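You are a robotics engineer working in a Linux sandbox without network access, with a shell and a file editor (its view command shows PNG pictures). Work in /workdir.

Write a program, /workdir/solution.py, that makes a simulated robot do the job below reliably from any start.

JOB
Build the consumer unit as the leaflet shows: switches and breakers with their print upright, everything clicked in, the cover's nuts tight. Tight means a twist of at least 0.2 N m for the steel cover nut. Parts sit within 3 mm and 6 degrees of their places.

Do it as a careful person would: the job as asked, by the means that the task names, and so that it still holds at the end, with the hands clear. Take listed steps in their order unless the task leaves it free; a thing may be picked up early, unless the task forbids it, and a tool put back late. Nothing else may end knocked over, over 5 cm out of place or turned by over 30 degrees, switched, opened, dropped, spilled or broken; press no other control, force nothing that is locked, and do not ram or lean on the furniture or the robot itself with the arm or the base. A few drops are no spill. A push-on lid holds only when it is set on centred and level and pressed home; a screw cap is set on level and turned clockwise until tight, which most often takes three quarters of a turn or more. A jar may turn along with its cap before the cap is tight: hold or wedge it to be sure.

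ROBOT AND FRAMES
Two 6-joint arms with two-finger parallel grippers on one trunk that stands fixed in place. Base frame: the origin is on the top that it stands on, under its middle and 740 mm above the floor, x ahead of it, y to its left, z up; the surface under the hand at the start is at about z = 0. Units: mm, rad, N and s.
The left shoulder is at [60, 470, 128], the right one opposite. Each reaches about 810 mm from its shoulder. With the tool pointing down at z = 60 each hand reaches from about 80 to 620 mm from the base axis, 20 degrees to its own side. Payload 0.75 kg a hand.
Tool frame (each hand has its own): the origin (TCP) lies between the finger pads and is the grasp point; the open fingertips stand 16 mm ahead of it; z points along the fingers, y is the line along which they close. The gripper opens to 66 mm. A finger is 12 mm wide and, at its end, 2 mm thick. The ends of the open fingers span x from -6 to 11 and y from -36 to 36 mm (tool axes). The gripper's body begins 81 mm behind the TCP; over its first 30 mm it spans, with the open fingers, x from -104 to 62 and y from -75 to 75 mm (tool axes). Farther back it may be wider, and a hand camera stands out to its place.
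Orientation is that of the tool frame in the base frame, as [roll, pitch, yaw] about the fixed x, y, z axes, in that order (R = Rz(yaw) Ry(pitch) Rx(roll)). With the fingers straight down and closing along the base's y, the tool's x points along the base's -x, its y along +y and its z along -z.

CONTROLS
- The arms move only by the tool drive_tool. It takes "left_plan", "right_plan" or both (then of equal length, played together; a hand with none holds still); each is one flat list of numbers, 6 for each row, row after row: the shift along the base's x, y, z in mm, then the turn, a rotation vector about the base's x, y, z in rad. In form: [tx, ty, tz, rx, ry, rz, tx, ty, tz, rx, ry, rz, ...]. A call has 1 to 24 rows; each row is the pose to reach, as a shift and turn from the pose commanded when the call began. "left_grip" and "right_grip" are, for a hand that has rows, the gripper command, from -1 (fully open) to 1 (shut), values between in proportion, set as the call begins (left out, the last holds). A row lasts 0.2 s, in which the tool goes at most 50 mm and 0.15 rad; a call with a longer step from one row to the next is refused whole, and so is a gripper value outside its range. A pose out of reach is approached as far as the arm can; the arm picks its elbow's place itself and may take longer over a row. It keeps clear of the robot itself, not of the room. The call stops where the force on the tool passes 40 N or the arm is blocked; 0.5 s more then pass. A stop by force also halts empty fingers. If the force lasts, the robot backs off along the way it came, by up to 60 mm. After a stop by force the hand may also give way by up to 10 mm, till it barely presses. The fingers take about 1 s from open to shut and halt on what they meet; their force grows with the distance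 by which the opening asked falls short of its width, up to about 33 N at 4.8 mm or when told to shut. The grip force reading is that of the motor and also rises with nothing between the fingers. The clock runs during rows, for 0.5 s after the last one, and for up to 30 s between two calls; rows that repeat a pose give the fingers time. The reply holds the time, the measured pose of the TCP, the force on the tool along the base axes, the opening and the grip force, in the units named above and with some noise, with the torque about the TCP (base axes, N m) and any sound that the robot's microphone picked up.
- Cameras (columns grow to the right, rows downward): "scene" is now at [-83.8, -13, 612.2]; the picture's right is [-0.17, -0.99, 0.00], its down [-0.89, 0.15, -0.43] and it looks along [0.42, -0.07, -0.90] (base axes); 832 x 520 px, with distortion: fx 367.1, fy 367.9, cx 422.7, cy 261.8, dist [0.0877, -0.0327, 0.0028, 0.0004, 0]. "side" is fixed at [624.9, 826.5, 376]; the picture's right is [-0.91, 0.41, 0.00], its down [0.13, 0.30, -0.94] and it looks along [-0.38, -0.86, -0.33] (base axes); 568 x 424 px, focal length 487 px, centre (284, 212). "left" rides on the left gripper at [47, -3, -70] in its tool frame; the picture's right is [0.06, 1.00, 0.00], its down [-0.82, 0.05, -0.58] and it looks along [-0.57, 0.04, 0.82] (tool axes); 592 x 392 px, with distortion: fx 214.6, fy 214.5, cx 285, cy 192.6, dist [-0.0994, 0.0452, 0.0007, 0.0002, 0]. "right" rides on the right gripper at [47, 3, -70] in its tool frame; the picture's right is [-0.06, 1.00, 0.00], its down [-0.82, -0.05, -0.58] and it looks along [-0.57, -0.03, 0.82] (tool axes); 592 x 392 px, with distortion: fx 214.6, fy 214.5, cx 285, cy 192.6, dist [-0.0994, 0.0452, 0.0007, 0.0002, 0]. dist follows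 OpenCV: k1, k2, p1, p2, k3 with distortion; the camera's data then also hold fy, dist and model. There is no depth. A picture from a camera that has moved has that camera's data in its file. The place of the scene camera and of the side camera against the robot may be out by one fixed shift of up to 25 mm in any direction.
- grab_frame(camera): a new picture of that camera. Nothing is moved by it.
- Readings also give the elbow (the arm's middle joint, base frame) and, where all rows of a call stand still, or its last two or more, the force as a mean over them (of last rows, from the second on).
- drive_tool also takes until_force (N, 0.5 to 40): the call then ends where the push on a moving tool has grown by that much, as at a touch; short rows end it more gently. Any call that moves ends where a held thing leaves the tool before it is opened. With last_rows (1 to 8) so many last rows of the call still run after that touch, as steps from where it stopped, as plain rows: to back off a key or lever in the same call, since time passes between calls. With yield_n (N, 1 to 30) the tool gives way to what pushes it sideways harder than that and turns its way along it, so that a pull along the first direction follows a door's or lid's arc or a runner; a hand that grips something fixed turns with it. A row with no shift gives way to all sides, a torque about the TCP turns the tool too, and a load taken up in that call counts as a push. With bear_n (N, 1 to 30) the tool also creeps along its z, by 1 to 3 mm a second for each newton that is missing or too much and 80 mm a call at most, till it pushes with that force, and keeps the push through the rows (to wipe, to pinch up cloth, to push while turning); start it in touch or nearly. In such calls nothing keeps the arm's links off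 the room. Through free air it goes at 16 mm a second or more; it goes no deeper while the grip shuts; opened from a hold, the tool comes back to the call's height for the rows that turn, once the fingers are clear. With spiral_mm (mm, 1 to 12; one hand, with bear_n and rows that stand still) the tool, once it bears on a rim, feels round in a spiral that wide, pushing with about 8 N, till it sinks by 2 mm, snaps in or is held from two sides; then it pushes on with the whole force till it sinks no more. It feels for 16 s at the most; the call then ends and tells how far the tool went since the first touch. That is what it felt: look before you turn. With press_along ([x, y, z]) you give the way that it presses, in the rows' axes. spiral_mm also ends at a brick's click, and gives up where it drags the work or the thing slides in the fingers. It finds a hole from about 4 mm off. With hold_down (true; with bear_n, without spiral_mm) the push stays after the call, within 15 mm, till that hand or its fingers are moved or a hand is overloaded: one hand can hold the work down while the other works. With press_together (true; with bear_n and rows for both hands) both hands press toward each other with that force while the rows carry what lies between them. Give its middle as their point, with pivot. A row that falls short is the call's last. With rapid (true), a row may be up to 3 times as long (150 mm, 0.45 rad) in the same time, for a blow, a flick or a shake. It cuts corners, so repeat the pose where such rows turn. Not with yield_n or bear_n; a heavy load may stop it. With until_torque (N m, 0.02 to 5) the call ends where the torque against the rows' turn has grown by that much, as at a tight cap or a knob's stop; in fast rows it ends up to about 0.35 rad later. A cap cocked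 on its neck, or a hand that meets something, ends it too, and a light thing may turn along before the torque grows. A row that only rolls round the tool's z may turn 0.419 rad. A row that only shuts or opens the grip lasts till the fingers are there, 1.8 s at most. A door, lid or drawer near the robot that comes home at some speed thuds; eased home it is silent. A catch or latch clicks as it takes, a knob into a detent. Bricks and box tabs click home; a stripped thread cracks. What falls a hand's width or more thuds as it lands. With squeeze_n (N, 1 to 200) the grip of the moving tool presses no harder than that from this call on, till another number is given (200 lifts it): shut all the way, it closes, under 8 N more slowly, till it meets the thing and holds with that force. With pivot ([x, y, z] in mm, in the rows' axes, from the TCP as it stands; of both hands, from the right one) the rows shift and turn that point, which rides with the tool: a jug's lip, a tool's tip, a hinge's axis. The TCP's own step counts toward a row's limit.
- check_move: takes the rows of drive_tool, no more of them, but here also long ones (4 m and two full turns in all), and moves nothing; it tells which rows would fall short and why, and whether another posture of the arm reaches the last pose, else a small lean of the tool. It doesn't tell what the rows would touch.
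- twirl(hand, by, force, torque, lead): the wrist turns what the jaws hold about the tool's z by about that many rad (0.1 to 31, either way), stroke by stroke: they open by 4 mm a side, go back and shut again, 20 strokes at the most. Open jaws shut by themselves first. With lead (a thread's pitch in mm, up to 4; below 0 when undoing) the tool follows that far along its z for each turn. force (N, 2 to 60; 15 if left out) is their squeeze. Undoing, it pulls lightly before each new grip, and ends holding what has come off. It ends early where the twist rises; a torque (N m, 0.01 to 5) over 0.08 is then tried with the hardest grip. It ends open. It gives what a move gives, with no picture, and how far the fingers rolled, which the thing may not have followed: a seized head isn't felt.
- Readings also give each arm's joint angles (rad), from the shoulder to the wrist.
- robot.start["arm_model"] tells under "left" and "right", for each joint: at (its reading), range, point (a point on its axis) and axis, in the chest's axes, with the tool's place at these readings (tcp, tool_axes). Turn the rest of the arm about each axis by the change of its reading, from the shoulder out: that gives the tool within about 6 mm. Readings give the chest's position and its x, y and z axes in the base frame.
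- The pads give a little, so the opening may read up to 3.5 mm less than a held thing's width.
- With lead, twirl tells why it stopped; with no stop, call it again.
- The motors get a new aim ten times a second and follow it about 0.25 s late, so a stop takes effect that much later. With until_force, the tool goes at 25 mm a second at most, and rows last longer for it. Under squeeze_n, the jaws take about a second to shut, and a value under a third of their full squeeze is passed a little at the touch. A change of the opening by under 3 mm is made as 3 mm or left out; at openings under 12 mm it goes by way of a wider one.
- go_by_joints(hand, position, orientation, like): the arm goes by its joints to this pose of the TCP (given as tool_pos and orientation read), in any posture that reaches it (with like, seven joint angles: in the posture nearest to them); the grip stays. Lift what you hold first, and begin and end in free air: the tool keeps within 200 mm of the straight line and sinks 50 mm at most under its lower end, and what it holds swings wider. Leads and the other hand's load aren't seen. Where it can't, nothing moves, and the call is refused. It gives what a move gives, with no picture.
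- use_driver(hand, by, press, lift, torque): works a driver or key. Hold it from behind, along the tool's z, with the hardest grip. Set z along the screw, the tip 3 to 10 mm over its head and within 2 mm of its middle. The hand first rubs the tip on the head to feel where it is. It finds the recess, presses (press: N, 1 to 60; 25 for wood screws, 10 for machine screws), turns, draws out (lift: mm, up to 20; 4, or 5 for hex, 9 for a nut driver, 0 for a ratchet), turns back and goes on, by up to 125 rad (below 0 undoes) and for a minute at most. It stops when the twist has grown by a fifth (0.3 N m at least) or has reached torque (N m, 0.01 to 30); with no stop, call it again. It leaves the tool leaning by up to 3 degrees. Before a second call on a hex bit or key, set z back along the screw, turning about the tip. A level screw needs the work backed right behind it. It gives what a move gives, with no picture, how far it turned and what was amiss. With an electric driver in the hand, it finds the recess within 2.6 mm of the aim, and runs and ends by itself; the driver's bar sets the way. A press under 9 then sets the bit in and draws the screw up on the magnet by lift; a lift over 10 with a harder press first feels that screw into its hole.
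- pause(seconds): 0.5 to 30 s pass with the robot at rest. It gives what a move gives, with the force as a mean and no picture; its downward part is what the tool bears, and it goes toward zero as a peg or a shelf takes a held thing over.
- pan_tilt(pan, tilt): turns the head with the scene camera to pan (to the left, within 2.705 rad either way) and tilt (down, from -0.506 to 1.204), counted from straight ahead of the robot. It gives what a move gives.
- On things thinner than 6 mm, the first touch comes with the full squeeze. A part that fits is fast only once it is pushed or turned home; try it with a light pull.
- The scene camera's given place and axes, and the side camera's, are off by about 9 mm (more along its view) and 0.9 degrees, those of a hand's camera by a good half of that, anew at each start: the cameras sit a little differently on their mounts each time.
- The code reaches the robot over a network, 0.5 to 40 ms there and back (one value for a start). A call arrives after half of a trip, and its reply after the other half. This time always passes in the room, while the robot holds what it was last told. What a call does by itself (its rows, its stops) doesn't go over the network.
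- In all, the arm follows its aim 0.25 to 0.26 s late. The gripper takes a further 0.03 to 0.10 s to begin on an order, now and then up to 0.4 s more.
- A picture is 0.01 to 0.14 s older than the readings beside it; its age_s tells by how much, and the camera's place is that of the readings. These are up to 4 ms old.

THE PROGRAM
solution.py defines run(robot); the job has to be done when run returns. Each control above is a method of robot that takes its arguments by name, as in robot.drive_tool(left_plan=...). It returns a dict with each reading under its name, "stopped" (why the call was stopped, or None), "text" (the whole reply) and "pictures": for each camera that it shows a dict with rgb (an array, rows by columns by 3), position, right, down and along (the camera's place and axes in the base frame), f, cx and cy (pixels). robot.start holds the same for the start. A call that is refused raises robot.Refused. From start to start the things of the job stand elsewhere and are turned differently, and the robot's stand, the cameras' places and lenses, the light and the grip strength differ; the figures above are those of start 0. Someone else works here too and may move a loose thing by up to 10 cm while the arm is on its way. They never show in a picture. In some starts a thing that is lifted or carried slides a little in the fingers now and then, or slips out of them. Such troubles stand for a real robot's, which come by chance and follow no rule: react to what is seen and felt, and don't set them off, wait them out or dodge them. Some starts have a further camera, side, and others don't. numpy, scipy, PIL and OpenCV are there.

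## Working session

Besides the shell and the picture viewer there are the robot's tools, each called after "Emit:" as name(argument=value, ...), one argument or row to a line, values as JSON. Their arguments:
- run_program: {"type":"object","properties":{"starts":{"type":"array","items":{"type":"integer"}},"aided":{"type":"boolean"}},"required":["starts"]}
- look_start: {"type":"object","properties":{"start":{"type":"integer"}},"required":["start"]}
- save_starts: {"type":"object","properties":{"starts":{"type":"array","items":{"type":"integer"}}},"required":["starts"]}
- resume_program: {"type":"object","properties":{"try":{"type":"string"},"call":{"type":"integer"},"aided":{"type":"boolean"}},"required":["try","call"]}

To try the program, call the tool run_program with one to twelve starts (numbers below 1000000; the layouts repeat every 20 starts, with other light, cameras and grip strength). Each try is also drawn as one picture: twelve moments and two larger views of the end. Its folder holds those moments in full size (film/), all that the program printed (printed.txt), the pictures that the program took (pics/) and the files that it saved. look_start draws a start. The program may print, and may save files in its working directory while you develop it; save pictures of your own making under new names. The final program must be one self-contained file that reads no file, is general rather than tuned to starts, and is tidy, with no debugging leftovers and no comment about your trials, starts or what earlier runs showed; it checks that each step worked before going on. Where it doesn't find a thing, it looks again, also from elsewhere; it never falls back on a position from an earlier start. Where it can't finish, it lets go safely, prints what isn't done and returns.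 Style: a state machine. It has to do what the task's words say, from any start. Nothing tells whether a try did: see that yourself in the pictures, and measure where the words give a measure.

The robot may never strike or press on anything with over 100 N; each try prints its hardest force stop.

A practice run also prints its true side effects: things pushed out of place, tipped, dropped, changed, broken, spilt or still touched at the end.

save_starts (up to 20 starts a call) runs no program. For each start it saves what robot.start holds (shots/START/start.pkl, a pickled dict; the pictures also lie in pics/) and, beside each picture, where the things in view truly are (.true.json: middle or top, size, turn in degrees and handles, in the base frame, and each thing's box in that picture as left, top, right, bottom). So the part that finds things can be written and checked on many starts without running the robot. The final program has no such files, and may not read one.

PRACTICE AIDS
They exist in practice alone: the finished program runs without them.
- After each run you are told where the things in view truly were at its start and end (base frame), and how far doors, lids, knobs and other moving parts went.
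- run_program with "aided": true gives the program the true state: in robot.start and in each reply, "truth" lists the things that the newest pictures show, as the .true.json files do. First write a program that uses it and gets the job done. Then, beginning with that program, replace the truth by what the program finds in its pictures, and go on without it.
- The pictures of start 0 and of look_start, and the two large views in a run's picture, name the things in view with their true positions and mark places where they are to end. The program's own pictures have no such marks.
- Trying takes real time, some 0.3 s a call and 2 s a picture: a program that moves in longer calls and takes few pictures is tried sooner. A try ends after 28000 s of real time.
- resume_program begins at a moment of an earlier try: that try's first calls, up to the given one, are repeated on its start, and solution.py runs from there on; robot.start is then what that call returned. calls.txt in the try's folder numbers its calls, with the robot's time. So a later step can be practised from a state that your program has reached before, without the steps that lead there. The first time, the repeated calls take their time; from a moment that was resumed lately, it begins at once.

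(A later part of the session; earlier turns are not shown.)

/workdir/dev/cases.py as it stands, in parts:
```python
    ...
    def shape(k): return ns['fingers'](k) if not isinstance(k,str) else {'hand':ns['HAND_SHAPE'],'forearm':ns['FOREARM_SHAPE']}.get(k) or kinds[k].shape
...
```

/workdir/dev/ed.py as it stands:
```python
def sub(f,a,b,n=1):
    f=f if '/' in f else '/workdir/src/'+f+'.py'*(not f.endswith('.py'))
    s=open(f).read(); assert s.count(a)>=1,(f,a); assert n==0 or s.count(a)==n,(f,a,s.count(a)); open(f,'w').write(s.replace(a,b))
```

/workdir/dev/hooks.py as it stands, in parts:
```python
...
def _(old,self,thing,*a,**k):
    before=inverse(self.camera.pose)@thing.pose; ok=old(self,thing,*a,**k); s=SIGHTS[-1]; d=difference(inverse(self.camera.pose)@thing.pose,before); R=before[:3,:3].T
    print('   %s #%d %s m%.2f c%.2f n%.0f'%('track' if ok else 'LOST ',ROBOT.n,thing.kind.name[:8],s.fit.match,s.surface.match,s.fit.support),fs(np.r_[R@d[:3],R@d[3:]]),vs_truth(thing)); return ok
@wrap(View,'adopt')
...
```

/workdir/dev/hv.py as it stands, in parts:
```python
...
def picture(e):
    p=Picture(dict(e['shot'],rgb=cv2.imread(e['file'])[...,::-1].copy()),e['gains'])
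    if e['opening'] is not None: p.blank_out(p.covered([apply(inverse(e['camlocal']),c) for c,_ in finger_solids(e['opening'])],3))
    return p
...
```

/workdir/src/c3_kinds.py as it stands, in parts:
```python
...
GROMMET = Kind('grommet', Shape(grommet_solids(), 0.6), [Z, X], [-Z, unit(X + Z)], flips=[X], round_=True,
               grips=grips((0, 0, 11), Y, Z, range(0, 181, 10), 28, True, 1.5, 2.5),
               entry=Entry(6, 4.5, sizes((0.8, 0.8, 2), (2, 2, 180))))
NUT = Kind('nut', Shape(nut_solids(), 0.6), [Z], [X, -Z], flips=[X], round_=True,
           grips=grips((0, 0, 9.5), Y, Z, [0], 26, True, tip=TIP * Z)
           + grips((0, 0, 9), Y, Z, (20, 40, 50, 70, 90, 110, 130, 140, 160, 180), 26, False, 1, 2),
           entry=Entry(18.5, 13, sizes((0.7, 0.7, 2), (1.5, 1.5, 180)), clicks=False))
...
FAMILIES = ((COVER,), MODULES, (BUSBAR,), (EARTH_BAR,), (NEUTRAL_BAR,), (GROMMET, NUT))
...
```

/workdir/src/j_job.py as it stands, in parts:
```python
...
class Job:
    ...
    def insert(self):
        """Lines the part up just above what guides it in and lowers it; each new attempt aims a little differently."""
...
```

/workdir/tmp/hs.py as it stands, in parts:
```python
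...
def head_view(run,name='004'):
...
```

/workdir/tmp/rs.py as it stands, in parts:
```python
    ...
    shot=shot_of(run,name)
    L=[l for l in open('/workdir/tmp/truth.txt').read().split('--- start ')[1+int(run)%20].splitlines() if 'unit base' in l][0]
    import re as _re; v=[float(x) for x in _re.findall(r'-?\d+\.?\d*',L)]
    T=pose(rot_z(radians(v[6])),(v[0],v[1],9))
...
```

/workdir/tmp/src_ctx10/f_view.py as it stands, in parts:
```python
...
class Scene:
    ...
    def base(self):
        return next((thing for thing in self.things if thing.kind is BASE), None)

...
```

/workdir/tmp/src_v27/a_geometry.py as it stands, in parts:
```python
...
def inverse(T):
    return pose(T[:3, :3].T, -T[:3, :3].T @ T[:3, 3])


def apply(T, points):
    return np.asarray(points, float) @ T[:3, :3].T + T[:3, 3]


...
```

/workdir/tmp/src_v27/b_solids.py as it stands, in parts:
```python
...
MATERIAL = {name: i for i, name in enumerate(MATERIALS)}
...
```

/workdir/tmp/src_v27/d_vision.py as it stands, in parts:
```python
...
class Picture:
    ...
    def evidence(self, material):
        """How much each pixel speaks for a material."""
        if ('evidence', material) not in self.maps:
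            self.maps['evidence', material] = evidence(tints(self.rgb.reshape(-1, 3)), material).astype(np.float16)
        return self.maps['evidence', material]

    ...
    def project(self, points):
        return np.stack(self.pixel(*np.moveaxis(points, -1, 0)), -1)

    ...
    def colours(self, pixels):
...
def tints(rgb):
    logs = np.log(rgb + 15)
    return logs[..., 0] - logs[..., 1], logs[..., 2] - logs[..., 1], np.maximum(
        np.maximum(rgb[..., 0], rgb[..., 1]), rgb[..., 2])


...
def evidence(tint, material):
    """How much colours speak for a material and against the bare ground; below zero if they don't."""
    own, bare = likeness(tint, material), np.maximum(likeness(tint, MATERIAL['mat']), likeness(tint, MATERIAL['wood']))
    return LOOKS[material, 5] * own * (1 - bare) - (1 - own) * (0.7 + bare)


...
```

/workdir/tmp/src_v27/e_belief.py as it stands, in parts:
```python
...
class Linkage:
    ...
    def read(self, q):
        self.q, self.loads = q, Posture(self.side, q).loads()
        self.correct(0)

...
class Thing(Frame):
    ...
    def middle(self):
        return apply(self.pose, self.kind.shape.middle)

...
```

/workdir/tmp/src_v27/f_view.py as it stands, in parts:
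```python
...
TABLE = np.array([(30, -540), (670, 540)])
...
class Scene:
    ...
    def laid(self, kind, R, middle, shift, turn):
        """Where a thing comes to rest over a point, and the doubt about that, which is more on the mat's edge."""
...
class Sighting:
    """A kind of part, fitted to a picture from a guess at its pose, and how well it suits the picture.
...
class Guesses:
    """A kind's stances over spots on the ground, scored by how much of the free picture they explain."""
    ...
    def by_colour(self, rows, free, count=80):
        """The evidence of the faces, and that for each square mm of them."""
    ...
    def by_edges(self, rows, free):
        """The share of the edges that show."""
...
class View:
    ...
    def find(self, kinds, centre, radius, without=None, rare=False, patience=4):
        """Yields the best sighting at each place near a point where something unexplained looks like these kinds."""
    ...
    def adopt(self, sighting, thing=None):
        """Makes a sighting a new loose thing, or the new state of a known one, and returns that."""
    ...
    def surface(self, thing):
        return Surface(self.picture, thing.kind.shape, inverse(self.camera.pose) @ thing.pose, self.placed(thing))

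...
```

View /workdir/tmp/v.png

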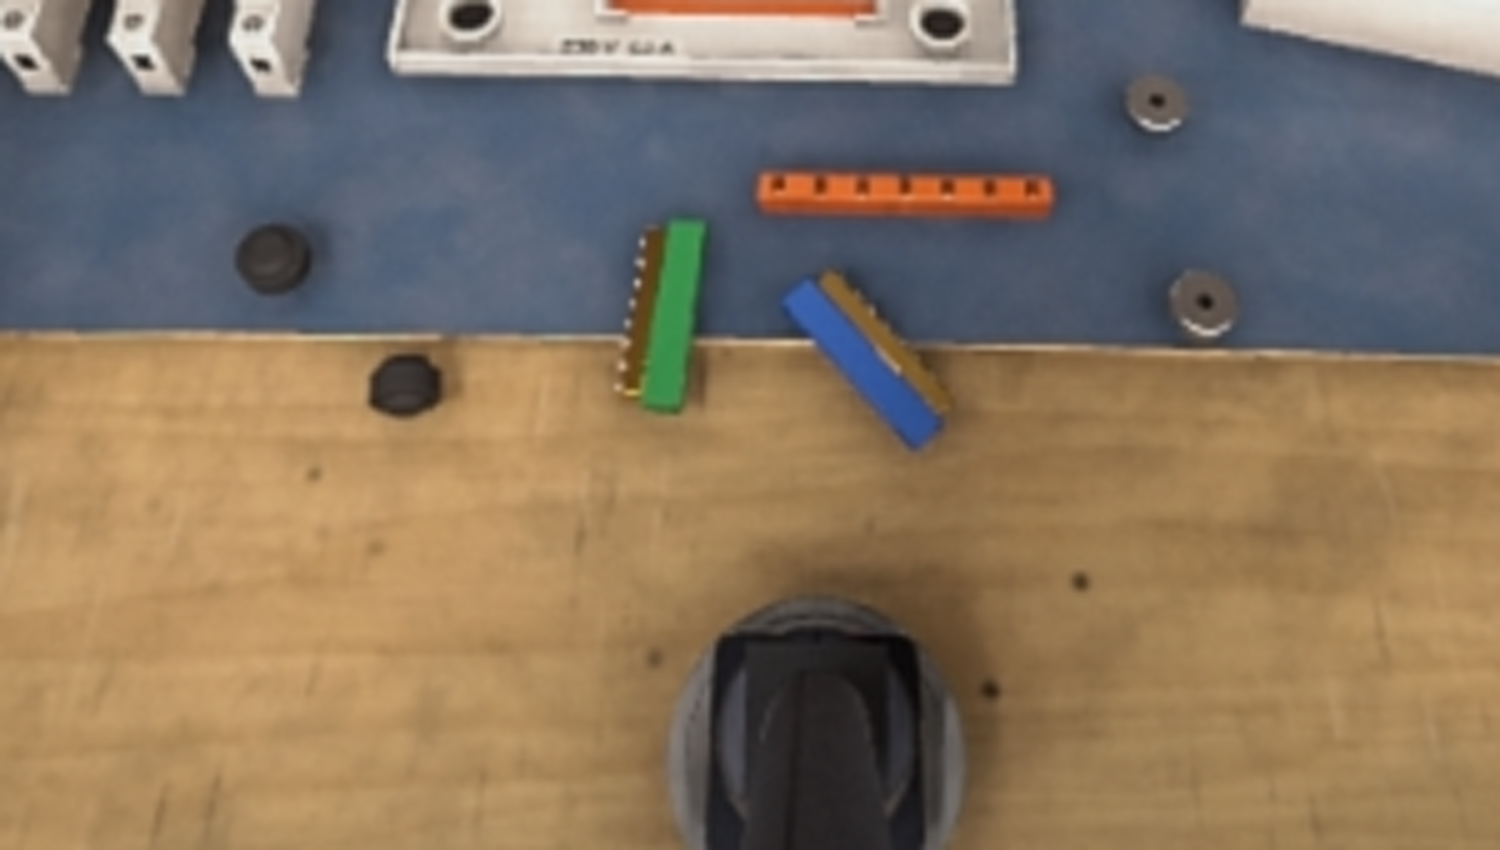

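```bash
cd /workdir; cat src/d_vision.py
```

```text
# ---------------------------------------------------------------- fitting models to pictures

def camera_pose(shot):
    axes = np.column_stack([shot['right'], shot['down'], shot['along']])
    return pose(Rotation.from_matrix(axes).as_matrix(), shot['position'])


def blurred(image, width):
    return cv2.GaussianBlur(np.float32(image), (0, 0), width)


def grown(mask, margin):
    return cv2.dilate(np.uint8(mask), np.ones((2 * margin + 1,) * 2, np.uint8)).astype(bool)


class Picture:
    """A picture freed of its lens distortion and colour cast."""

    lens_maps = {}

    def __init__(self, shot, gains=(1, 1, 1)):
        self.height, self.width = shot['rgb'].shape[:2]
        self.f, self.centre = float(shot['f']), np.float32([shot['cx'], shot['cy']])
        lens = (self.f, shot.get('fy', self.f), *self.centre, *shot.get('dist', [0] * 5))
        if lens not in self.lens_maps:
            f, fy, cx, cy = lens[:4]
            u, v = cv2.initUndistortRectifyMap(
                np.array([[f, 0, cx], [0, fy, cy], [0, 0, 1]]), np.array(lens[4:], float), None,
                np.array([[f, 0, cx], [0, f, cy], [0, 0, 1]]), (self.width, self.height), cv2.CV_32FC1)
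            valid = (u > 2) & (v > 2) & (u < self.width - 3) & (v < self.height - 3)
            self.lens_maps[lens] = u, v, np.pad(valid[3:-3, 3:-3], 3)
        u, v, self.valid = self.lens_maps[lens]
        flat = cv2.remap(shot['rgb'].astype(np.float32), u, v, cv2.INTER_CUBIC, borderMode=cv2.BORDER_REPLICATE)
        self.rgb = np.maximum(blurred(flat, 0.6), 0) * np.float32(gains)
        self.maps = {}

    def covered(self, solids, margin):
        """The pixels that convex solids, given by their corners in the camera's frame, cover."""
        mask = np.zeros(self.valid.shape, np.uint8)
        for corners in solids:
            ahead, behind = corners[corners[:, 2] >= 5], corners[corners[:, 2] < 5]
            if len(ahead):
                cuts = ahead[:, None] + (behind - ahead[:, None]) * (5 - ahead[:, None, 2:]) / (behind - ahead[:, None])[..., 2:]
                pixels = np.round(self.project(np.vstack([ahead, *cuts])) * 4).astype(np.int32)
                cv2.fillConvexPoly(mask, cv2.convexHull(pixels), 1, cv2.LINE_8, 2)
        return grown(mask, margin)

    def blank_out(self, mask):
        self.valid = self.valid & ~mask

    def index(self, u, v):
        """Where pixels lie in the flattened picture; those outside it fall on its border."""
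        return np.clip(v + 0.5, 0, self.height - 1).astype(np.int32) * self.width \
            + np.clip(u + 0.5, 0, self.width - 1).astype(np.int32)

    def usable(self, pixels):
        return self.valid.take(self.index(pixels[..., 0], pixels[..., 1]))

    def suits(self, materials):
        """How well each pixel suits each material: a row a material, filled for those named."""
        if 'tint' not in self.maps:
            self.maps['tint'] = tints(self.rgb.reshape(-1, 3))
            self.maps['suits'] = np.zeros((len(LOOKS) + 1, self.width * self.height), np.float16)
        for material in set(np.unique(materials)) - {NOTHING} - set(self.maps):
            self.maps['suits'][material], self.maps[material] = likeness(self.maps['tint'], material), True
        return self.maps['suits']

    def evidence(self, material):
        """How much each pixel speaks for a material."""
        if ('evidence', material) not in self.maps:
            self.maps['evidence', material] = evidence(tints(self.rgb.reshape(-1, 3)), material).astype(np.float16)
        return self.maps['evidence', material]

    def edges(self, scale):
        """Edge strength by doubled direction, smeared over about that many pixels."""
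        if 'tensor' not in self.maps:
            du, dv = (cv2.Sobel(self.rgb, -1, *d, scale=1 / 8) for d in ((1, 0), (0, 1)))
            uu, vv, uv = (du * du).sum(2), (dv * dv).sum(2), (du * dv).sum(2)
            self.maps['tensor'] = np.dstack([uu - vv, 2 * uv]) / (uu + vv + 9 ** 2)[..., None]
        if ('edges', scale) not in self.maps:
            smeared = blurred(self.maps['tensor'] * self.valid[..., None], scale * 0.7) * (1 + 0.4 * scale)
            self.maps['edges', scale] = (smeared / np.maximum(1, norm(smeared, axis=2))[..., None]).reshape(-1, 2).T.copy()
        return self.maps['edges', scale]

    def pixel(self, x, y, z):
        scale = self.f / np.maximum(z, 1e-3)
        return x * scale + self.centre[0], y * scale + self.centre[1]

    def project(self, points):
        return np.stack(self.pixel(*np.moveaxis(points, -1, 0)), -1)

    def rays(self, pixels):
        flat = (np.asarray(pixels, float) - self.centre) / self.f
        return unit(np.concatenate([flat, np.ones_like(flat[..., :1])], -1))

    def window(self, points, margin):
        """The brightness, the usable pixels and the rays in the box round some points."""
        corners = self.project(points)
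        low, high = np.clip([corners.min(0) - margin, corners.max(0) + margin + 1], 0, (self.width, self.height)).astype(int)
        within = np.s_[low[1]:high[1], low[0]:high[0]]
        return self.rgb[within].mean(2), self.valid[within], self.rays(np.mgrid[low[0]:high[0], low[1]:high[1]].T)

    def shows(self, points):
        return (points[..., 2] > 15) & self.usable(self.project(points))

    def colours(self, pixels):
        pixels = np.asarray(pixels, np.float32)
        if not len(pixels):
            return np.zeros((*pixels.shape[:-1], 3))
        grid = pixels.reshape(len(pixels), -1, 2)
        found = cv2.remap(self.rgb, grid, None, cv2.INTER_LINEAR, borderMode=cv2.BORDER_REPLICATE)
        return found.reshape(*pixels.shape[:-1], 3)


def tints(rgb):
    logs = np.log(rgb + 15)
    return logs[..., 0] - logs[..., 1], logs[..., 2] - logs[..., 1], np.maximum(
        np.maximum(rgb[..., 0], rgb[..., 1]), rgb[..., 2])


def likeness(tint, material):
    """How well colours suit a material, from 0 to 1."""
    red, blue, bright = tint
    want_red, want_blue, stray, dimmest, brightest, _ = np.moveaxis(LOOKS[material], -1, 0)
    off = ((red - want_red) ** 2 + (blue - want_blue) ** 2) / (2.2 * stray) ** 2
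    off = off + (np.maximum(np.maximum(dimmest - bright, bright - brightest), 0) / 20) ** 2
    return 1 / (1 + off ** 2)


def allowance(tint, material):
    """Like likeness, but it allows for glare and shade, which fade a colour, and for light thrown back by the wood."""
    red, blue, bright = tint
    want_red, want_blue, stray, dimmest, brightest, _ = np.moveaxis(LOOKS[material], -1, 0)
    faintest = np.clip(np.minimum((245 - bright) / 90, bright / 80), 0, 1)
    strength = np.clip((red * want_red + blue * want_blue) / (want_red ** 2 + want_blue ** 2 + 1e-6), faintest, 1)
    red, blue = red - strength * want_red, blue - strength * want_blue
    warmth = np.clip(0.55 * red - 0.83 * blue, 0, np.clip((150 - bright) / 400, 0, 0.17))
    off = ((red - 0.55 * warmth) ** 2 + (blue + 0.83 * warmth) ** 2) / (2.2 * stray + 0.1) ** 2
    off = off + (np.maximum(np.maximum(0.5 * dimmest - bright, bright - 1.4 * brightest), 0) / 20) ** 2
    return np.maximum(likeness(tint, material), 0.65 / (1 + off ** 2))


def evidence(tint, material):
    """How much colours speak for a material and against the bare ground; below zero if they don't."""
    own, bare = likeness(tint, material), np.maximum(likeness(tint, MATERIAL['mat']), likeness(tint, MATERIAL['wood']))
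    return LOOKS[material, 5] * own * (1 - bare) - (1 - own) * (0.7 + bare)


class Outline:
    """The points of a shape's edges that a camera should see, and what lies on either side."""

    def __init__(self, picture, shape, T, others, spacing=3.0, most=450):
        eye = -T[:3, :3].T @ T[:3, 3]
        sight = eye - shape.edge
        left, right = (shape.left * sight).sum(1) > 0, (shape.right * sight).sum(1) > 0
        which = np.flatnonzero((left != right) | (left & shape.sharp))
        points = apply(T, shape.edge[which])
        step = picture.project(points + shape.run[which] @ T[:3, :3].T) - picture.project(points)
        share = norm(step, axis=1) * picture.shows(points) / spacing
        chance = np.zeros(len(sight))
        chance[which] = np.minimum(1, share * min(1, 2.5 * most / (np.minimum(share, 1).sum() + 1)))
        keep = shape.edge_lot[which] < chance[which]
        which, points = which[keep], points[keep]
        normal = unit(step[keep])[:, ::-1] * (1, -1)
        placed = [(shape, T), *others]
        keep = cast(placed, unit(points))[0] > norm(points, axis=1) - 0.4
        which, points, normal = which[keep], points[keep], normal[keep]
        pixels = picture.project(points)
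        rays = picture.rays([pixels + a * normal for a in (-0.7, 0.7, -2.3, 2.3)])
        depth, paint, facing = cast(placed, rays.reshape(-1, 3))
        depth, facing = np.minimum(depth, 1e4).reshape(4, -1)[:2], facing.reshape(4, -1, 3)[:2]
        paint, farther = paint.reshape(2, 2, -1)
        distance = norm(points, axis=1)
        beyond = (depth - distance) / (2 + 5 * distance / picture.f)
        adjoining = np.abs(((rays[:2] * depth[..., None] - points) * facing).sum(2)) < 0.1
        free, hidden = (beyond > 1).any(0), ((beyond < -1) & ~adjoining).any(0)
        keep = ((paint[0] != paint[1]) | free | ((facing[0] * facing[1]).sum(1) < 0.85) | shape.drawn[which]) \
            & ~hidden & ~(free & (paint == MATERIAL['mirror']).any(0))
        self.which, self.points = which[keep], shape.edge[which[keep]]
        self.pixels, self.normal, self.paint = pixels[keep], normal[keep], farther[:, keep]
        self.length = norm(np.cross(shape.run[self.which], unit(sight[self.which])), axis=1) / chance[self.which]
        self.drawn = shape.drawn[self.which]
        self.weight = (np.where((paint[0] != paint[1]) | shape.drawn[which], 1.0, 0.3)
                       * np.where((paint == farther).all(0), 1.0, 0.35))[keep]

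    def __len__(self):
        return len(self.points)

    def profile(self, picture, reach):
        """How much it looks like the expected edge at each whole step across it, and the gradient."""
        steps = np.arange(-reach - 3, reach + 4)
        across = self.pixels[:, None] + steps[:, None] * self.normal[:, None]
        aside = self.normal[:, None, ::-1] * (1, -1)
        colours = (picture.colours(across - aside) + picture.colours(across) + picture.colours(across + aside)) / 3
        gradient = norm(colours[:, 4:-2] - colours[:, 2:-4], axis=2) / 2
        darker = ((colours[:, 5:-1] + colours[:, 1:-5]) / 2 - colours[:, 3:-3]).mean(2)
        gradient[self.drawn] = np.maximum(darker[self.drawn], 0)
        tint = tints(colours)
        suits = []
        for side, part in ((0, np.s_[:, 1:-5]), (1, np.s_[:, 5:-1])):
            own, other, seen = self.paint[side][:, None], self.paint[1 - side][:, None], [t[part] for t in tint]
            suits.append(0.2 + 0.8 * np.where(own == NOTHING, 1 - 0.6 * likeness(seen, other), allowance(seen, own)))
        return gradient ** 2 / (gradient ** 2 + 7 ** 2) * suits[0] * suits[1] * picture.usable(across[:, 3:-3]), gradient

    def candidates(self, picture, reach, count=3):
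        """The likeliest places of each edge point across the edge, and their scores."""
        score, gradient = self.profile(picture, reach + 1)
        before, here, after = gradient[:, :-2], gradient[:, 1:-1], gradient[:, 2:]
        score = np.where((here >= before) & (here > after), score[:, 1:-1], 0)
        offset = np.arange(-reach, reach + 1) + np.clip(
            (after - before) / (2 * np.maximum(2 * here - before - after, 1e-3)), -0.5, 0.5)
        best = np.argsort(-score, axis=1)[:, :count]
        return np.take_along_axis(offset, best, 1), np.take_along_axis(score, best, 1)

    def slopes(self, picture, T):
        """The points' offsets across their edges at the pose T, and how these change as T is nudged."""
        arm = self.points @ T[:3, :3].T
        points = arm + T[:3, 3]
        flat = points[:, :2] / points[:, 2:]
        by_shift = np.column_stack([self.normal, -(self.normal * flat).sum(1)]) * (picture.f / points[:, 2:])
        offset = ((flat * picture.f + picture.centre - self.pixels) * self.normal).sum(1)
        return offset, np.hstack([by_shift, np.cross(arm, by_shift)])


def search(picture, shape, guess, covariance, others, seed):
    """The pose, among those that the covariance allows, whose outline lies best on the picture's edges."""
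    outline = Outline(picture, shape, guess, others, 4.0, 70)
    if len(outline) < 8:
        return guess
    slopes = outline.slopes(picture, guess)[1]
    doubt = math.sqrt(np.median(((slopes @ covariance) * slopes).sum(1)))
    if doubt < 1.2:
        return guess
    draw, root = np.random.default_rng(seed), np.linalg.cholesky(covariance)
    arm, (nu, nv) = outline.points @ guess[:3, :3].T, np.float32(outline.normal.T)
    by_step = np.concatenate([np.eye(3)[:, None] + 0 * arm, np.cross(np.eye(3)[:, None], arm)]).transpose(2, 0, 1)
    points, by_step = np.float32(arm + guess[:3, 3]).T[:, None], np.float32(root.T @ by_step)
    suits, paint = picture.suits(outline.paint), outline.paint
    layer = np.int32(np.where(paint == NOTHING, paint[::-1], paint) * suits.shape[1])
    floor, gain = np.float32(np.where(paint == NOTHING, 1, 0.3)), np.float32(np.where(paint == NOTHING, -0.42, 0.7))
    worth = outline.weight * ~outline.drawn
    worth *= rarity(slopes, worth, np.linalg.inv(covariance))
    best, jitter = np.zeros((1, 6)), 1.2
    for scale in [s for s in (12, 8, 5, 3, 2) if s < doubt * 0.7] + [1.5, 1.5]:
        tries = np.vstack([best, np.repeat(best, 600 // len(best), 0) + draw.normal(size=(600, 6)) * jitter])
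        u, v = picture.pixel(*(points + np.float32(tries) @ by_step))
        at, (along, aslant) = picture.index(u, v), picture.edges(scale)
        score = np.maximum(along.take(at) * (nu * nu - nv * nv) + aslant.take(at) * (2 * nu * nv), 0)
        for side, way in enumerate(SIDES):
            aside = way * (1 + 0.6 * scale)
            score *= floor[side] + gain[side] * suits.take(layer[side] + picture.index(u + aside * nu, v + aside * nv))
        score = np.where(picture.valid.take(at), score, 0.1) @ worth / worth.sum()
        best = tries[np.argsort(0.002 * (tries ** 2).sum(1) - score)[:30]]
        jitter = min(jitter * 0.55, 0.8 * scale / doubt)
    return nudged(guess, root @ best[0])


class Fit:
    """A shape's pose in a camera's frame, refined from a guess with the given covariance."""

    def __init__(self, picture, shape, guess, covariance, others=(), seed=0):
        self.shape, self.pose = shape, search(picture, shape, guess, covariance, others, seed)
        self.prior, self.searched = np.linalg.inv(covariance), self.pose is not guess
        for reach in (9, 3):
            outline = self.outline = Outline(picture, shape, self.pose, others, most=450 if reach < 5 else 250)
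            if len(outline) < 8:
                self.information, self.pull, self.hits = np.zeros((6, 6)), np.zeros(6), np.zeros(len(outline))
                self.match = self.support = 0.0
                return
            self.places, self.scores = outline.candidates(picture, reach)
            self.slopes, self.back = outline.slopes(picture, self.pose)[1], difference(guess, self.pose)
            self.trust = outline.weight * min(1.0, 60 / outline.weight.sum()) / 0.5 ** 2
            faint = (outline.paint == MATERIAL['black']).all(0)
            self.worth = outline.weight * rarity(self.slopes, self.trust, self.prior) * np.where(faint, 0.4, 1)
            step = self.settle(np.zeros(6), (3, 2, 1.4, 1) if reach > 4 else (1.6, 1.2, 0.9, 0.8))
            while reach > 4:
                best = max([step] + [self.settle(leap, (1.4, 1)) for leap in self.leaps(step)], key=self.merit)
                if self.merit(best) < self.merit(step) + 0.004:
                    break
                step = best
            self.information, pull = self.equations(step, 0.8)
            self.pose, self.pull = nudged(self.pose, step), pull - self.information @ step
            self.hits = self.hitting(step)
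            self.support, self.match = float(self.hits @ outline.weight), self.hits @ self.worth / self.worth.sum()

    def hitting(self, steps):
        miss = self.places - (steps @ self.slopes.T)[..., None]
        return np.minimum(1, (self.scores / (1 + miss ** 2 / 4) ** 2).max(-1) / 0.35)

    def merit(self, steps):
        off = steps - self.back
        return self.hitting(steps) @ self.worth / self.worth.sum() - 0.002 * ((off @ self.prior) * off).sum(-1)

    def equations(self, step, width):
        belief = self.scores * np.exp(-0.5 * ((self.places - (self.slopes @ step)[:, None]) / width) ** 2)
        weight = belief / (belief.sum(1, keepdims=True) + 0.08) * self.trust[:, None]
        return self.slopes.T @ (self.slopes * weight.sum(1)[:, None]), self.slopes.T @ (weight * self.places).sum(1)

    def settle(self, step, widths):
        for width in widths:
            information, pull = self.equations(step, width)
            step = np.linalg.solve(information + self.prior, pull + self.prior @ self.back)
        return step

    def leaps(self, step):
        """The best few steps that put a stray point on an edge and disturb the others least."""
        miss = self.places - (self.slopes @ step)[:, None]
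        point, place = np.nonzero((self.scores > 0.15) & (self.hitting(step) < 0.5)[:, None])
        ways = self.slopes[point] @ np.linalg.inv(self.equations(step, 1)[0] + self.prior)
        give = (ways * self.slopes[point]).sum(1)
        leaps = (step + ways * (miss[point, place] / give)[:, None])[np.argsort(miss[point, place] ** 2 / give)[:80]]
        return leaps[np.argsort(-self.merit(leaps))[:3]]


def rarity(slopes, weight, prior):
    """How much each edge point tells that the others don't, about 1 on average."""
    leverage = ((slopes @ np.linalg.inv(slopes.T @ (slopes * weight[:, None]) + prior)) * slopes).sum(1)
    return np.clip((leverage / leverage.mean()) ** 0.7, 0.4, 3)


class Surface:
    """Points of a shape's faces that a camera should see, each with the area that it stands for."""

    def __init__(self, picture, shape, T, others, lowest=-np.inf):
        facing = (shape.face_normal * unit(-T[:3, :3].T @ T[:3, 3] - shape.face)).sum(1)
        every = np.flatnonzero((facing > 0.1) & (shape.face[:, 2] > lowest))
        which = every[:250]
        paint, points = shape.face_paint[which], apply(T, shape.face[which])
        area = facing[which] * shape.face_area * np.bincount(shape.face_paint[every])[paint] / np.bincount(paint)[paint]
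        own = cast([(shape, T)], unit(points))[0] > norm(points, axis=1) - 0.4
        keep = own & picture.shows(points) & (cast(others, unit(points))[0] > norm(points, axis=1) - 0.4)
        self.paint, self.area = paint[keep], area[keep]
        self.share = self.area.sum() / (area[own].sum() + 1e-9)
        self.colours = picture.colours(picture.project(points))[keep]
        self.match = allowance(tints(self.colours), self.paint) @ self.area / (self.area.sum() + 1e-9)
        self.evidence = evidence(tints(self.colours), self.paint) @ self.area


def mottling(picture, shape, T):
    """The share of the changes in brightness within a shape's outline that its slopes and materials don't explain."""
    seen, valid, rays = picture.window(apply(T, shape.hull), 1)
    if min(seen.shape) < 8:
        return 1.0
    _, paint, normal = cast([(shape, T)], rays.reshape(-1, 3))
    terms = np.column_stack([paint[:, None] == np.unique(shape.paint), normal,
                             normal[:, [0, 0, 1, 0, 1]] * normal[:, [1, 2, 2, 0, 1]]])
    inside = cv2.erode(np.uint8((paint != NOTHING).reshape(seen.shape) & valid), np.ones((5, 5)), borderValue=0) > 0
    if inside.sum() < 30:
        return 1.0
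    terms, seen = blurred(terms.reshape(*seen.shape, -1), 0.9)[inside], seen[inside]
    return (seen - terms @ np.linalg.lstsq(terms, seen, rcond=1e-3)[0]).std() / (seen.std() + 0.1) + 0.01


def misfit(picture, shape, T):
    """How badly a turned shape, with each of its rings shaded smoothly, explains a picture at the best pose near T."""
    seen, valid, rays = picture.window(apply(T, shape.hull), 7)
    if valid.sum() < 400:
        return np.inf
    noise, least = np.hypot(1.5, 0.35 * norm(np.gradient(seen), axis=0)), np.inf
    rings = np.unique(shape.planes[:, 2:].round(2), axis=0, return_inverse=True)[1].ravel()
    for _ in range(6):
        depth, plane = (a.reshape(seen.shape) for a in shape.cast(inverse(T)[:3, 3], rays.reshape(-1, 3) @ T[:3, :3]))
        inside, depth = np.isfinite(depth), np.minimum(depth, 2000)
        x, y, _ = np.moveaxis(apply(inverse(T), rays * depth[..., None]), 2, 0) / shape.radius
        ring = rings[plane] == np.unique(rings)[:, None, None]
        terms = blurred(np.dstack([inside, *ring, *ring * x, *ring * y, x * x, x * y, y * y]) * inside[..., None], 0.9)
        around = valid & ~grown(inside, 2)
        behind = blurred(seen * around, 1.5) / (blurred(around, 1.5) + 1e-9) * (1 - terms[..., 0])
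        use = valid & grown(inside, 1) & ((terms[..., 0] > 0.99) | (blurred(around, 1.5) > 0.02))
        if use.sum() < 100:
            break
        weight = 1 / noise[use]
        for _ in range(2):
            rows, wanted = terms[use] * weight[:, None], (seen - behind)[use] * weight
            model = behind + terms @ np.linalg.solve(rows.T @ rows + 1e-4 * np.eye(rows.shape[1]), rows.T @ wanted)
            cost = 1 + ((seen - model) / noise)[use] ** 2 / 2
            weight = 1 / noise[use] / np.sqrt(cost)
        least = min(least, np.log(cost).mean())
        points = (rays * cv2.erode(depth, np.ones((3, 3)))[..., None])[use]
        dv, du = np.array(np.gradient(model))[:, use] * picture.f / points[:, 2] * weight
        by_shift = np.column_stack([du, dv, -(du * points[:, 0] + dv * points[:, 1]) / points[:, 2]])
        slopes = np.hstack([by_shift, np.cross(points - T[:3, 3], by_shift)])
        T = nudged(T, 1.3 * np.linalg.solve(slopes.T @ slopes + np.linalg.inv(spread(0.9, 2.3)),
                                            slopes.T @ ((model - seen)[use] * weight)))
    return least


def find_fingers(picture, opening, guess):
    """The tool's pose in its own camera's frame, from where the fingers show."""
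    first = Fit(picture, fingers(opening), guess, spread((5, 5, 9), 0.5))
    return Fit(picture, fingers(opening), pose(guess[:3, :3], first.pose[:3, 3]), spread(1, 0.5))
```

```bash
cd /workdir; export OMP_NUM_THREADS=1 OPENBLAS_NUM_THREADS=1; cat > tmp/hs2.py <<'EOF'
__name__='x'; exec(open('/workdir/tmp/hs.py').read())
sc,v=head_view('028_start224')
spots=np.mgrid[-20:21:4,-20:21:4].reshape(2,-1).T+np.array([158.,166.])
free=v.free(None)
for kind in (GROMMET,NUT):
    g=Guesses(v,kind,spots,4.0,free,False); o=np.argsort(-g.score)[:4]
    print(kind.name,len(g.score))
    for r in o:
        rows=np.array([r]); print('  ',g.middle[r],kind.stances[g.stance[r]][2].round(1),'score %.1f'%g.score[r],'colour',[a.round(2) for a in g.by_colour(rows,free)],'edges %.2f'%g.by_edges(rows,free)[0])
px=v.picture.project(apply(inverse(v.camera.pose),[158,166,14])); print(px,v.picture.colours(px[None]),tints(v.picture.colours(px[None])), v.camera.gains)
u,w=px.round().astype(int)
np.set_printoptions(linewidth=200,precision=1)
print(v.picture.evidence(MATERIAL['black']).reshape(v.picture.valid.shape)[w-8:w+9,u-9:u+10].astype(float))
print(free.reshape(v.picture.valid.shape)[w-8:w+9,u-9:u+10].mean())
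s=Sighting(v,GROMMET,*sc.laid(GROMMET,GROMMET.stances[1],np.array([158,166,14.]),4,8),[],True); print(s.fit.match,s.surface.match,s.good)
EOF
python3 tmp/hs2.py; grep -n "LOOKS" -B2 -A22 src/b_solids.py | head -50
```

```text
grommet 0
nut 5
   [158.  166.    7.6] [0. 0. 1.] score 128.1 colour [array([296.6]), array([0.5])] edges 0.72
   [158.  162.    7.6] [0. 0. 1.] score 112.0 colour [array([295.4]), array([0.5])] edges 0.67
   [162.  166.    7.6] [0. 0. 1.] score 99.1 colour [array([231.2]), array([0.4])] edges 0.72
   [162.  162.    7.6] [0. 0. 1.] score 92.4 colour [array([235.1]), array([0.4])] edges 0.69
[340.7 325.7] [[58.4 55.6 57.3]] (array([0.], dtype=float32), array([0.], dtype=float32), array([58.4], dtype=float32)) [1.  1.  1.1]
[[-1.7 -1.7 -1.7 -1.7 -1.7 -1.7 -1.7 -1.7 -1.7 -1.7 -1.7 -1.7 -1.7 -1.7 -1.7 -1.7 -1.7 -1.7 -1.7]
 [-1.7 -1.7 -1.7 -1.7 -1.7 -1.7 -1.7 -1.6 -1.6 -1.6 -1.6 -1.6 -1.6 -1.7 -1.7 -1.7 -1.7 -1.7 -1.7]
 [-1.7 -1.7 -1.7 -1.7 -1.7 -1.6 -1.6 -1.5 -1.5 -1.5 -1.4 -1.5 -1.6 -1.6 -1.6 -1.7 -1.7 -1.7 -1.7]
 [-1.7 -1.7 -1.7 -1.7 -1.6 -1.5 -1.4 -1.  -0.8 -0.5 -0.3 -0.6 -1.  -1.4 -1.5 -1.6 -1.7 -1.7 -1.7]
 [-1.7 -1.7 -1.7 -1.6 -1.5 -1.3 -0.5  0.7  1.1  1.3  1.3  1.2  0.7 -0.5 -1.3 -1.6 -1.7 -1.7 -1.7]
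 [-1.7 -1.7 -1.7 -1.6 -1.4 -0.6  0.9  1.3  1.4  1.4  1.4  1.4  1.3  0.9 -0.8 -1.6 -1.7 -1.7 -1.7]
 [-1.7 -1.7 -1.7 -1.6 -1.1  0.7  1.3  1.4  1.4  1.4  1.4  1.4  1.4  1.3  0.1 -1.3 -1.7 -1.7 -1.7]
 [-1.7 -1.7 -1.6 -1.6 -0.8  1.2  1.4  1.4  1.4  1.4  1.4  1.4  1.4  1.3  0.6 -1.  -1.6 -1.7 -1.7]
 [-1.7 -1.7 -1.6 -1.5 -0.6  1.2  1.4  1.4  1.4  1.4  1.3  1.3  1.4  1.3  0.7 -1.  -1.6 -1.7 -1.7]
 [-1.7 -1.7 -1.6 -1.4 -0.6  1.   1.3  1.3  1.3  1.3  1.3  1.3  1.3  1.3  0.6 -1.  -1.6 -1.7 -1.7]
 [-1.7 -1.7 -1.6 -1.6 -0.9  0.6  1.2  1.3  1.3  1.3  1.3  1.3  1.2  0.9 -0.3 -1.4 -1.7 -1.7 -1.7]
 [-1.7 -1.7 -1.7 -1.7 -1.5 -0.4  0.7  1.1  1.2  1.3  1.2  1.1  0.7 -0.4 -1.3 -1.6 -1.7 -1.7 -1.7]
 [-1.7 -1.7 -1.7 -1.7 -1.6 -1.4 -0.9 -0.4 -0.   0.1 -0.2 -0.6 -1.1 -1.5 -1.6 -1.7 -1.7 -1.7 -1.7]
 [-1.7 -1.7 -1.7 -1.7 -1.6 -1.6 -1.6 -1.6 -1.5 -1.4 -1.5 -1.6 -1.6 -1.6 -1.6 -1.7 -1.7 -1.7 -1.7]
 [-1.7 -1.7 -1.7 -1.7 -1.7 -1.6 -1.6 -1.6 -1.6 -1.6 -1.6 -1.7 -1.7 -1.7 -1.7 -1.7 -1.7 -1.7 -1.7]
 [-1.7 -1.7 -1.7 -1.7 -1.7 -1.7 -1.7 -1.7 -1.7 -1.7 -1.7 -1.7 -1.7 -1.7 -1.7 -1.7 -1.7 -1.7 -1.7]
 [-1.7 -1.7 -1.7 -1.7 -1.7 -1.7 -1.7 -1.7 -1.7 -1.7 -1.7 -1.7 -1.7 -1.7 -1.7 -1.7 -1.7 -1.7 -1.7]]
1.0
0.886132561388916 0.7483250336725117 True
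24-}
25-MATERIAL = {name: i for i, name in enumerate(MATERIALS)}
26:LOOKS = np.array(list(MATERIALS.values()), np.float32)
27-NOTHING = -1
28-
29-
30-def box(x, y, z, material):
31-    return np.array(list(itertools.product(x, y, z)), float), material
32-
33-
34-def slab(x, profile, material):
35-    """A convex profile in y and z, drawn out along x."""
36-    return np.array([(a, y, z) for a in x for y, z in profile], float), material
37-
38-
39-def lathe(x, y, profile, material, sides=20):
40-    """A convex profile of radius and z, turned about the upright through x, y."""
41-    angles = np.arange(sides) * 2 * pi / sides
42-    wider = 1 + (pi / sides) ** 2 / 3
43-    return np.array([(x + r * wider * math.cos(a), y + r * wider * math.sin(a), z)
44-                     for r, z in profile for a in angles]), material
45-
46-
47-def ring(x, y, profile, material, sides=16):
48-    angles = np.arange(sides + 1) * 2 * pi / sides
```

```bash
cd /workdir; python3 dev/tp.py 028_start224 90 192 5 0.54 25
```

```text
100 100
['#51 94s 062_left', '#53 96s 064_left', '#56 104s 068_right', '#58 106s 070_right', '#60 110s 073_right', '#62 113s 075_right', '#64 117s 078_right', '#66 120s 080_right', '#68 124s 083_right', '#70 127s 085_right', '#72 133s 088_right', '#74 136s 090_right', '#77 145s 094_left', '#79 147s 096_left', '#82 156s 100_right', '#84 159s 102_right', '#86 161s 105_right', '#89 169s 108_left', '#91 174s 111_left', '#93 177s 113_left', '#96 187s 117_right', '#98 190s 119_right']
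```

View /workdir/tmp/v.png

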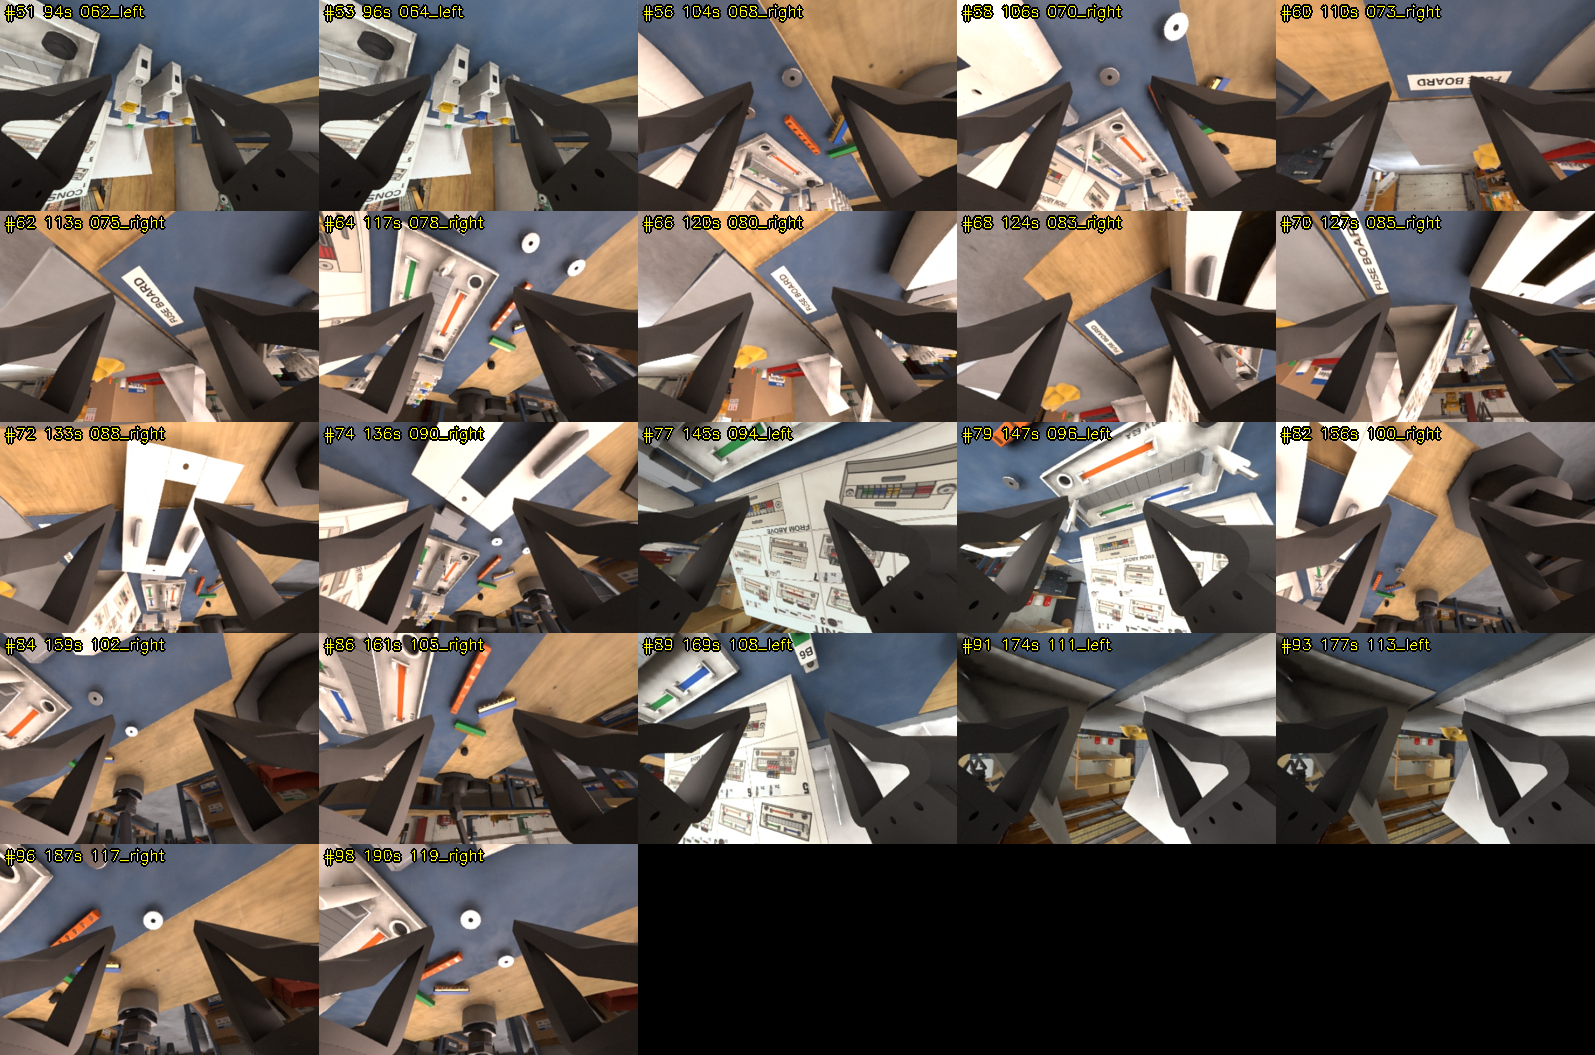

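```bash
cd /workdir; export OMP_NUM_THREADS=1 OPENBLAS_NUM_THREADS=1; python3 - <<'EOF'
import sys; sys.path.insert(0,'/workdir/dev')
from ed import sub
sub('f_view',"""        self.face, self.normal = (np.float32(turned @ v[:80].T) for v in (shape.face - shape.middle, shape.face_normal))
""","""        core = (shape.face - shape.middle) * (0.75 if kind.round else 1)
        self.face, self.normal = (np.float32(turned @ v[:80].T) for v in (core, shape.face_normal))
""")
EOF
cat > tmp/hs3.py <<'EOF'
__name__='x'; exec(open('/workdir/tmp/hs.py').read())
import re as _re
TR=open('/workdir/tmp/truth.txt').read().split('--- start ')
def truth(run,what):
    n=int(run.split('start')[1])%20; blk=next(b for b in TR[1:] if int(b.split()[0])==n)
    return np.array([[float(x) for x in _re.findall(r'-?\d+\.?\d*',l)][:3] for l in blk.splitlines() if what in l])
for run in sys.argv[1:]:
    try: sc,v=head_view(run)
    except Exception as e: print(run,'ERR',repr(e)[:50]); continue
    off=sc.base.middle-truth(run,'unit base')[0]
    for family in FAMILIES[:-1]:
        found=v.find(family,TABLE.mean(0),620)
        while max(map(sc.missing,family))>0 and (s:=next(found,None)): sc.parts.append(v.adopt(s))
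    G=truth(run,'grommet'); out=[]; got=0
    for s in itertools.islice(v.find(FAMILIES[-1],TABLE.mean(0),620,rare=True),8):
        m=apply(s.pose,s.kind.shape.middle)-off; d=norm(G[:,:2]-m[:2],axis=1).min(); sc.parts.append(v.adopt(s))
        tag=('G' if s.kind is GROMMET else 'N')+('+' if d<22 else '?' if s.kind is NUT else '-'); got+=tag=='G+'
        out.append('%s m%.2f c%.2f n%.0f'%(tag,s.fit.match,s.surface.match,s.fit.support)+(' (%.0f,%.0f)'%tuple(m[:2]) if tag in('G-','N+') else ''))
    print(run,got,' | '.join(out),flush=True)
EOF
ls runs | grep -E "^02[2-8]" | tr '\n' ' '; A=$(ls runs | grep -E "^026" | tr '\n' ' '); B=$(ls runs | grep -E "^028" | tr '\n' ' '); (python3 tmp/hs3.py $A > tmp/hs_a.txt 2>&1 &); python3 tmp/hs3.py $B > tmp/hs_b.txt 2>&1; sleep 15; echo; cat tmp/hs_a.txt tmp/hs_b.txt
```

```text
022_start31 022_start33 022_start39 022_start44 022_start54 022_start55 022_start60 023_start100 023_start101 023_start102 023_start103 023_start104 023_start105 023_start106 023_start107 023_start108 023_start109 023_start110 023_start111 024_start112 024_start113 024_start114 024_start115 024_start116 024_start117 024_start118 024_start119 024_start121 024_start124 024_start127 024_start129 025_start119 026_start200 026_start201 026_start202 026_start203 026_start204 026_start205 026_start206 026_start207 026_start208 026_start209 026_start210 026_start211 027_start11 027_start31 028_start212 028_start213 028_start214 028_start215 028_start216 028_start217 028_start218 028_start219 028_start220 028_start222 028_start224 028_start231 
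026_start200 2 N? m1.00 c0.96 n35 | N? m1.00 c0.96 n32 | G+ m0.92 c0.86 n23 | G+ m0.89 c0.61 n15
026_start201 2 G+ m0.97 c0.91 n26 | G+ m0.94 c0.92 n15 | N? m1.00 c0.94 n43 | N? m0.99 c0.97 n40
026_start202 2 G+ m0.97 c0.86 n33 | G+ m0.96 c0.76 n20 | N? m1.00 c0.96 n44 | N? m0.99 c0.96 n46
026_start203 2 G+ m0.95 c0.82 n25 | G+ m0.88 c0.91 n29 | N? m1.00 c0.97 n44 | N? m1.00 c0.96 n34
026_start204 ERR IndexError('list index out of range')
026_start205 2 G+ m0.95 c0.91 n41 | N? m1.00 c0.95 n48 | N? m1.00 c0.94 n57 | G+ m0.87 c0.90 n21
026_start206 2 G+ m0.95 c0.94 n36 | G+ m0.80 c0.93 n21 | N? m1.00 c0.97 n36 | N? m1.00 c0.97 n34
026_start207 2 G+ m0.92 c0.80 n21 | G+ m0.95 c0.89 n39 | N? m1.00 c0.93 n39 | N? m1.00 c0.94 n34
026_start208 ERR IndexError('list index out of range')
026_start209 2 G+ m0.98 c0.86 n27 | G+ m0.95 c0.81 n33 | N? m1.00 c0.93 n43 | N? m1.00 c0.94 n43
026_start210 2 G+ m0.95 c0.85 n29 | G+ m0.96 c0.90 n26 | N? m1.00 c0.95 n35 | N? m0.98 c0.95 n42
026_start211 ERR IndexError('list index out of range')
028_start212 2 G+ m0.97 c0.90 n27 | N? m0.99 c0.94 n48 | N? m0.92 c0.95 n28 | G+ m0.99 c0.89 n16
028_start213 2 G+ m0.96 c0.89 n37 | G+ m0.79 c0.93 n15 | N? m1.00 c0.95 n36 | N? m0.81 c0.66 n48
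028_start214 2 G+ m0.93 c0.89 n36 | G+ m0.89 c0.75 n26 | N? m1.00 c0.97 n43 | N? m1.00 c0.97 n45
028_start215 2 G+ m0.93 c0.84 n35 | G+ m0.95 c0.91 n38 | N? m1.00 c0.96 n43 | N? m1.00 c0.94 n35
028_start216 2 G+ m0.95 c0.81 n27 | G+ m0.94 c0.84 n28 | N? m1.00 c0.97 n38 | N? m0.95 c0.97 n34
028_start217 2 N? m0.86 c0.90 n32 | N? m0.98 c0.97 n25 | G+ m0.90 c0.91 n17 | G+ m0.94 c0.92 n17 | G- m0.76 c0.94 n18 (35,-29)
028_start218 2 G+ m0.98 c0.89 n44 | G+ m0.97 c0.89 n29 | N? m1.00 c0.96 n44 | N? m0.96 c0.97 n49
028_start219 ERR IndexError('list index out of range')
028_start220 2 N? m1.00 c0.96 n52 | G+ m0.89 c0.69 n16 | N? m0.94 c0.98 n37 | G+ m0.92 c0.91 n31
028_start222 2 G+ m0.95 c0.95 n36 | G+ m0.95 c0.75 n32 | N? m1.00 c0.96 n54 | N? m0.98 c0.97 n56
028_start224 2 G+ m0.96 c0.90 n27 | G+ m0.91 c0.73 n25 | N? m1.00 c0.96 n37 | G- m0.76 c0.92 n18 (34,-20) | N? m1.00 c0.95 n35
028_start231 2 G+ m0.96 c0.91 n44 | G+ m0.95 c0.88 n34 | N? m1.00 c0.90 n49 | N? m0.98 c0.96 n45
```

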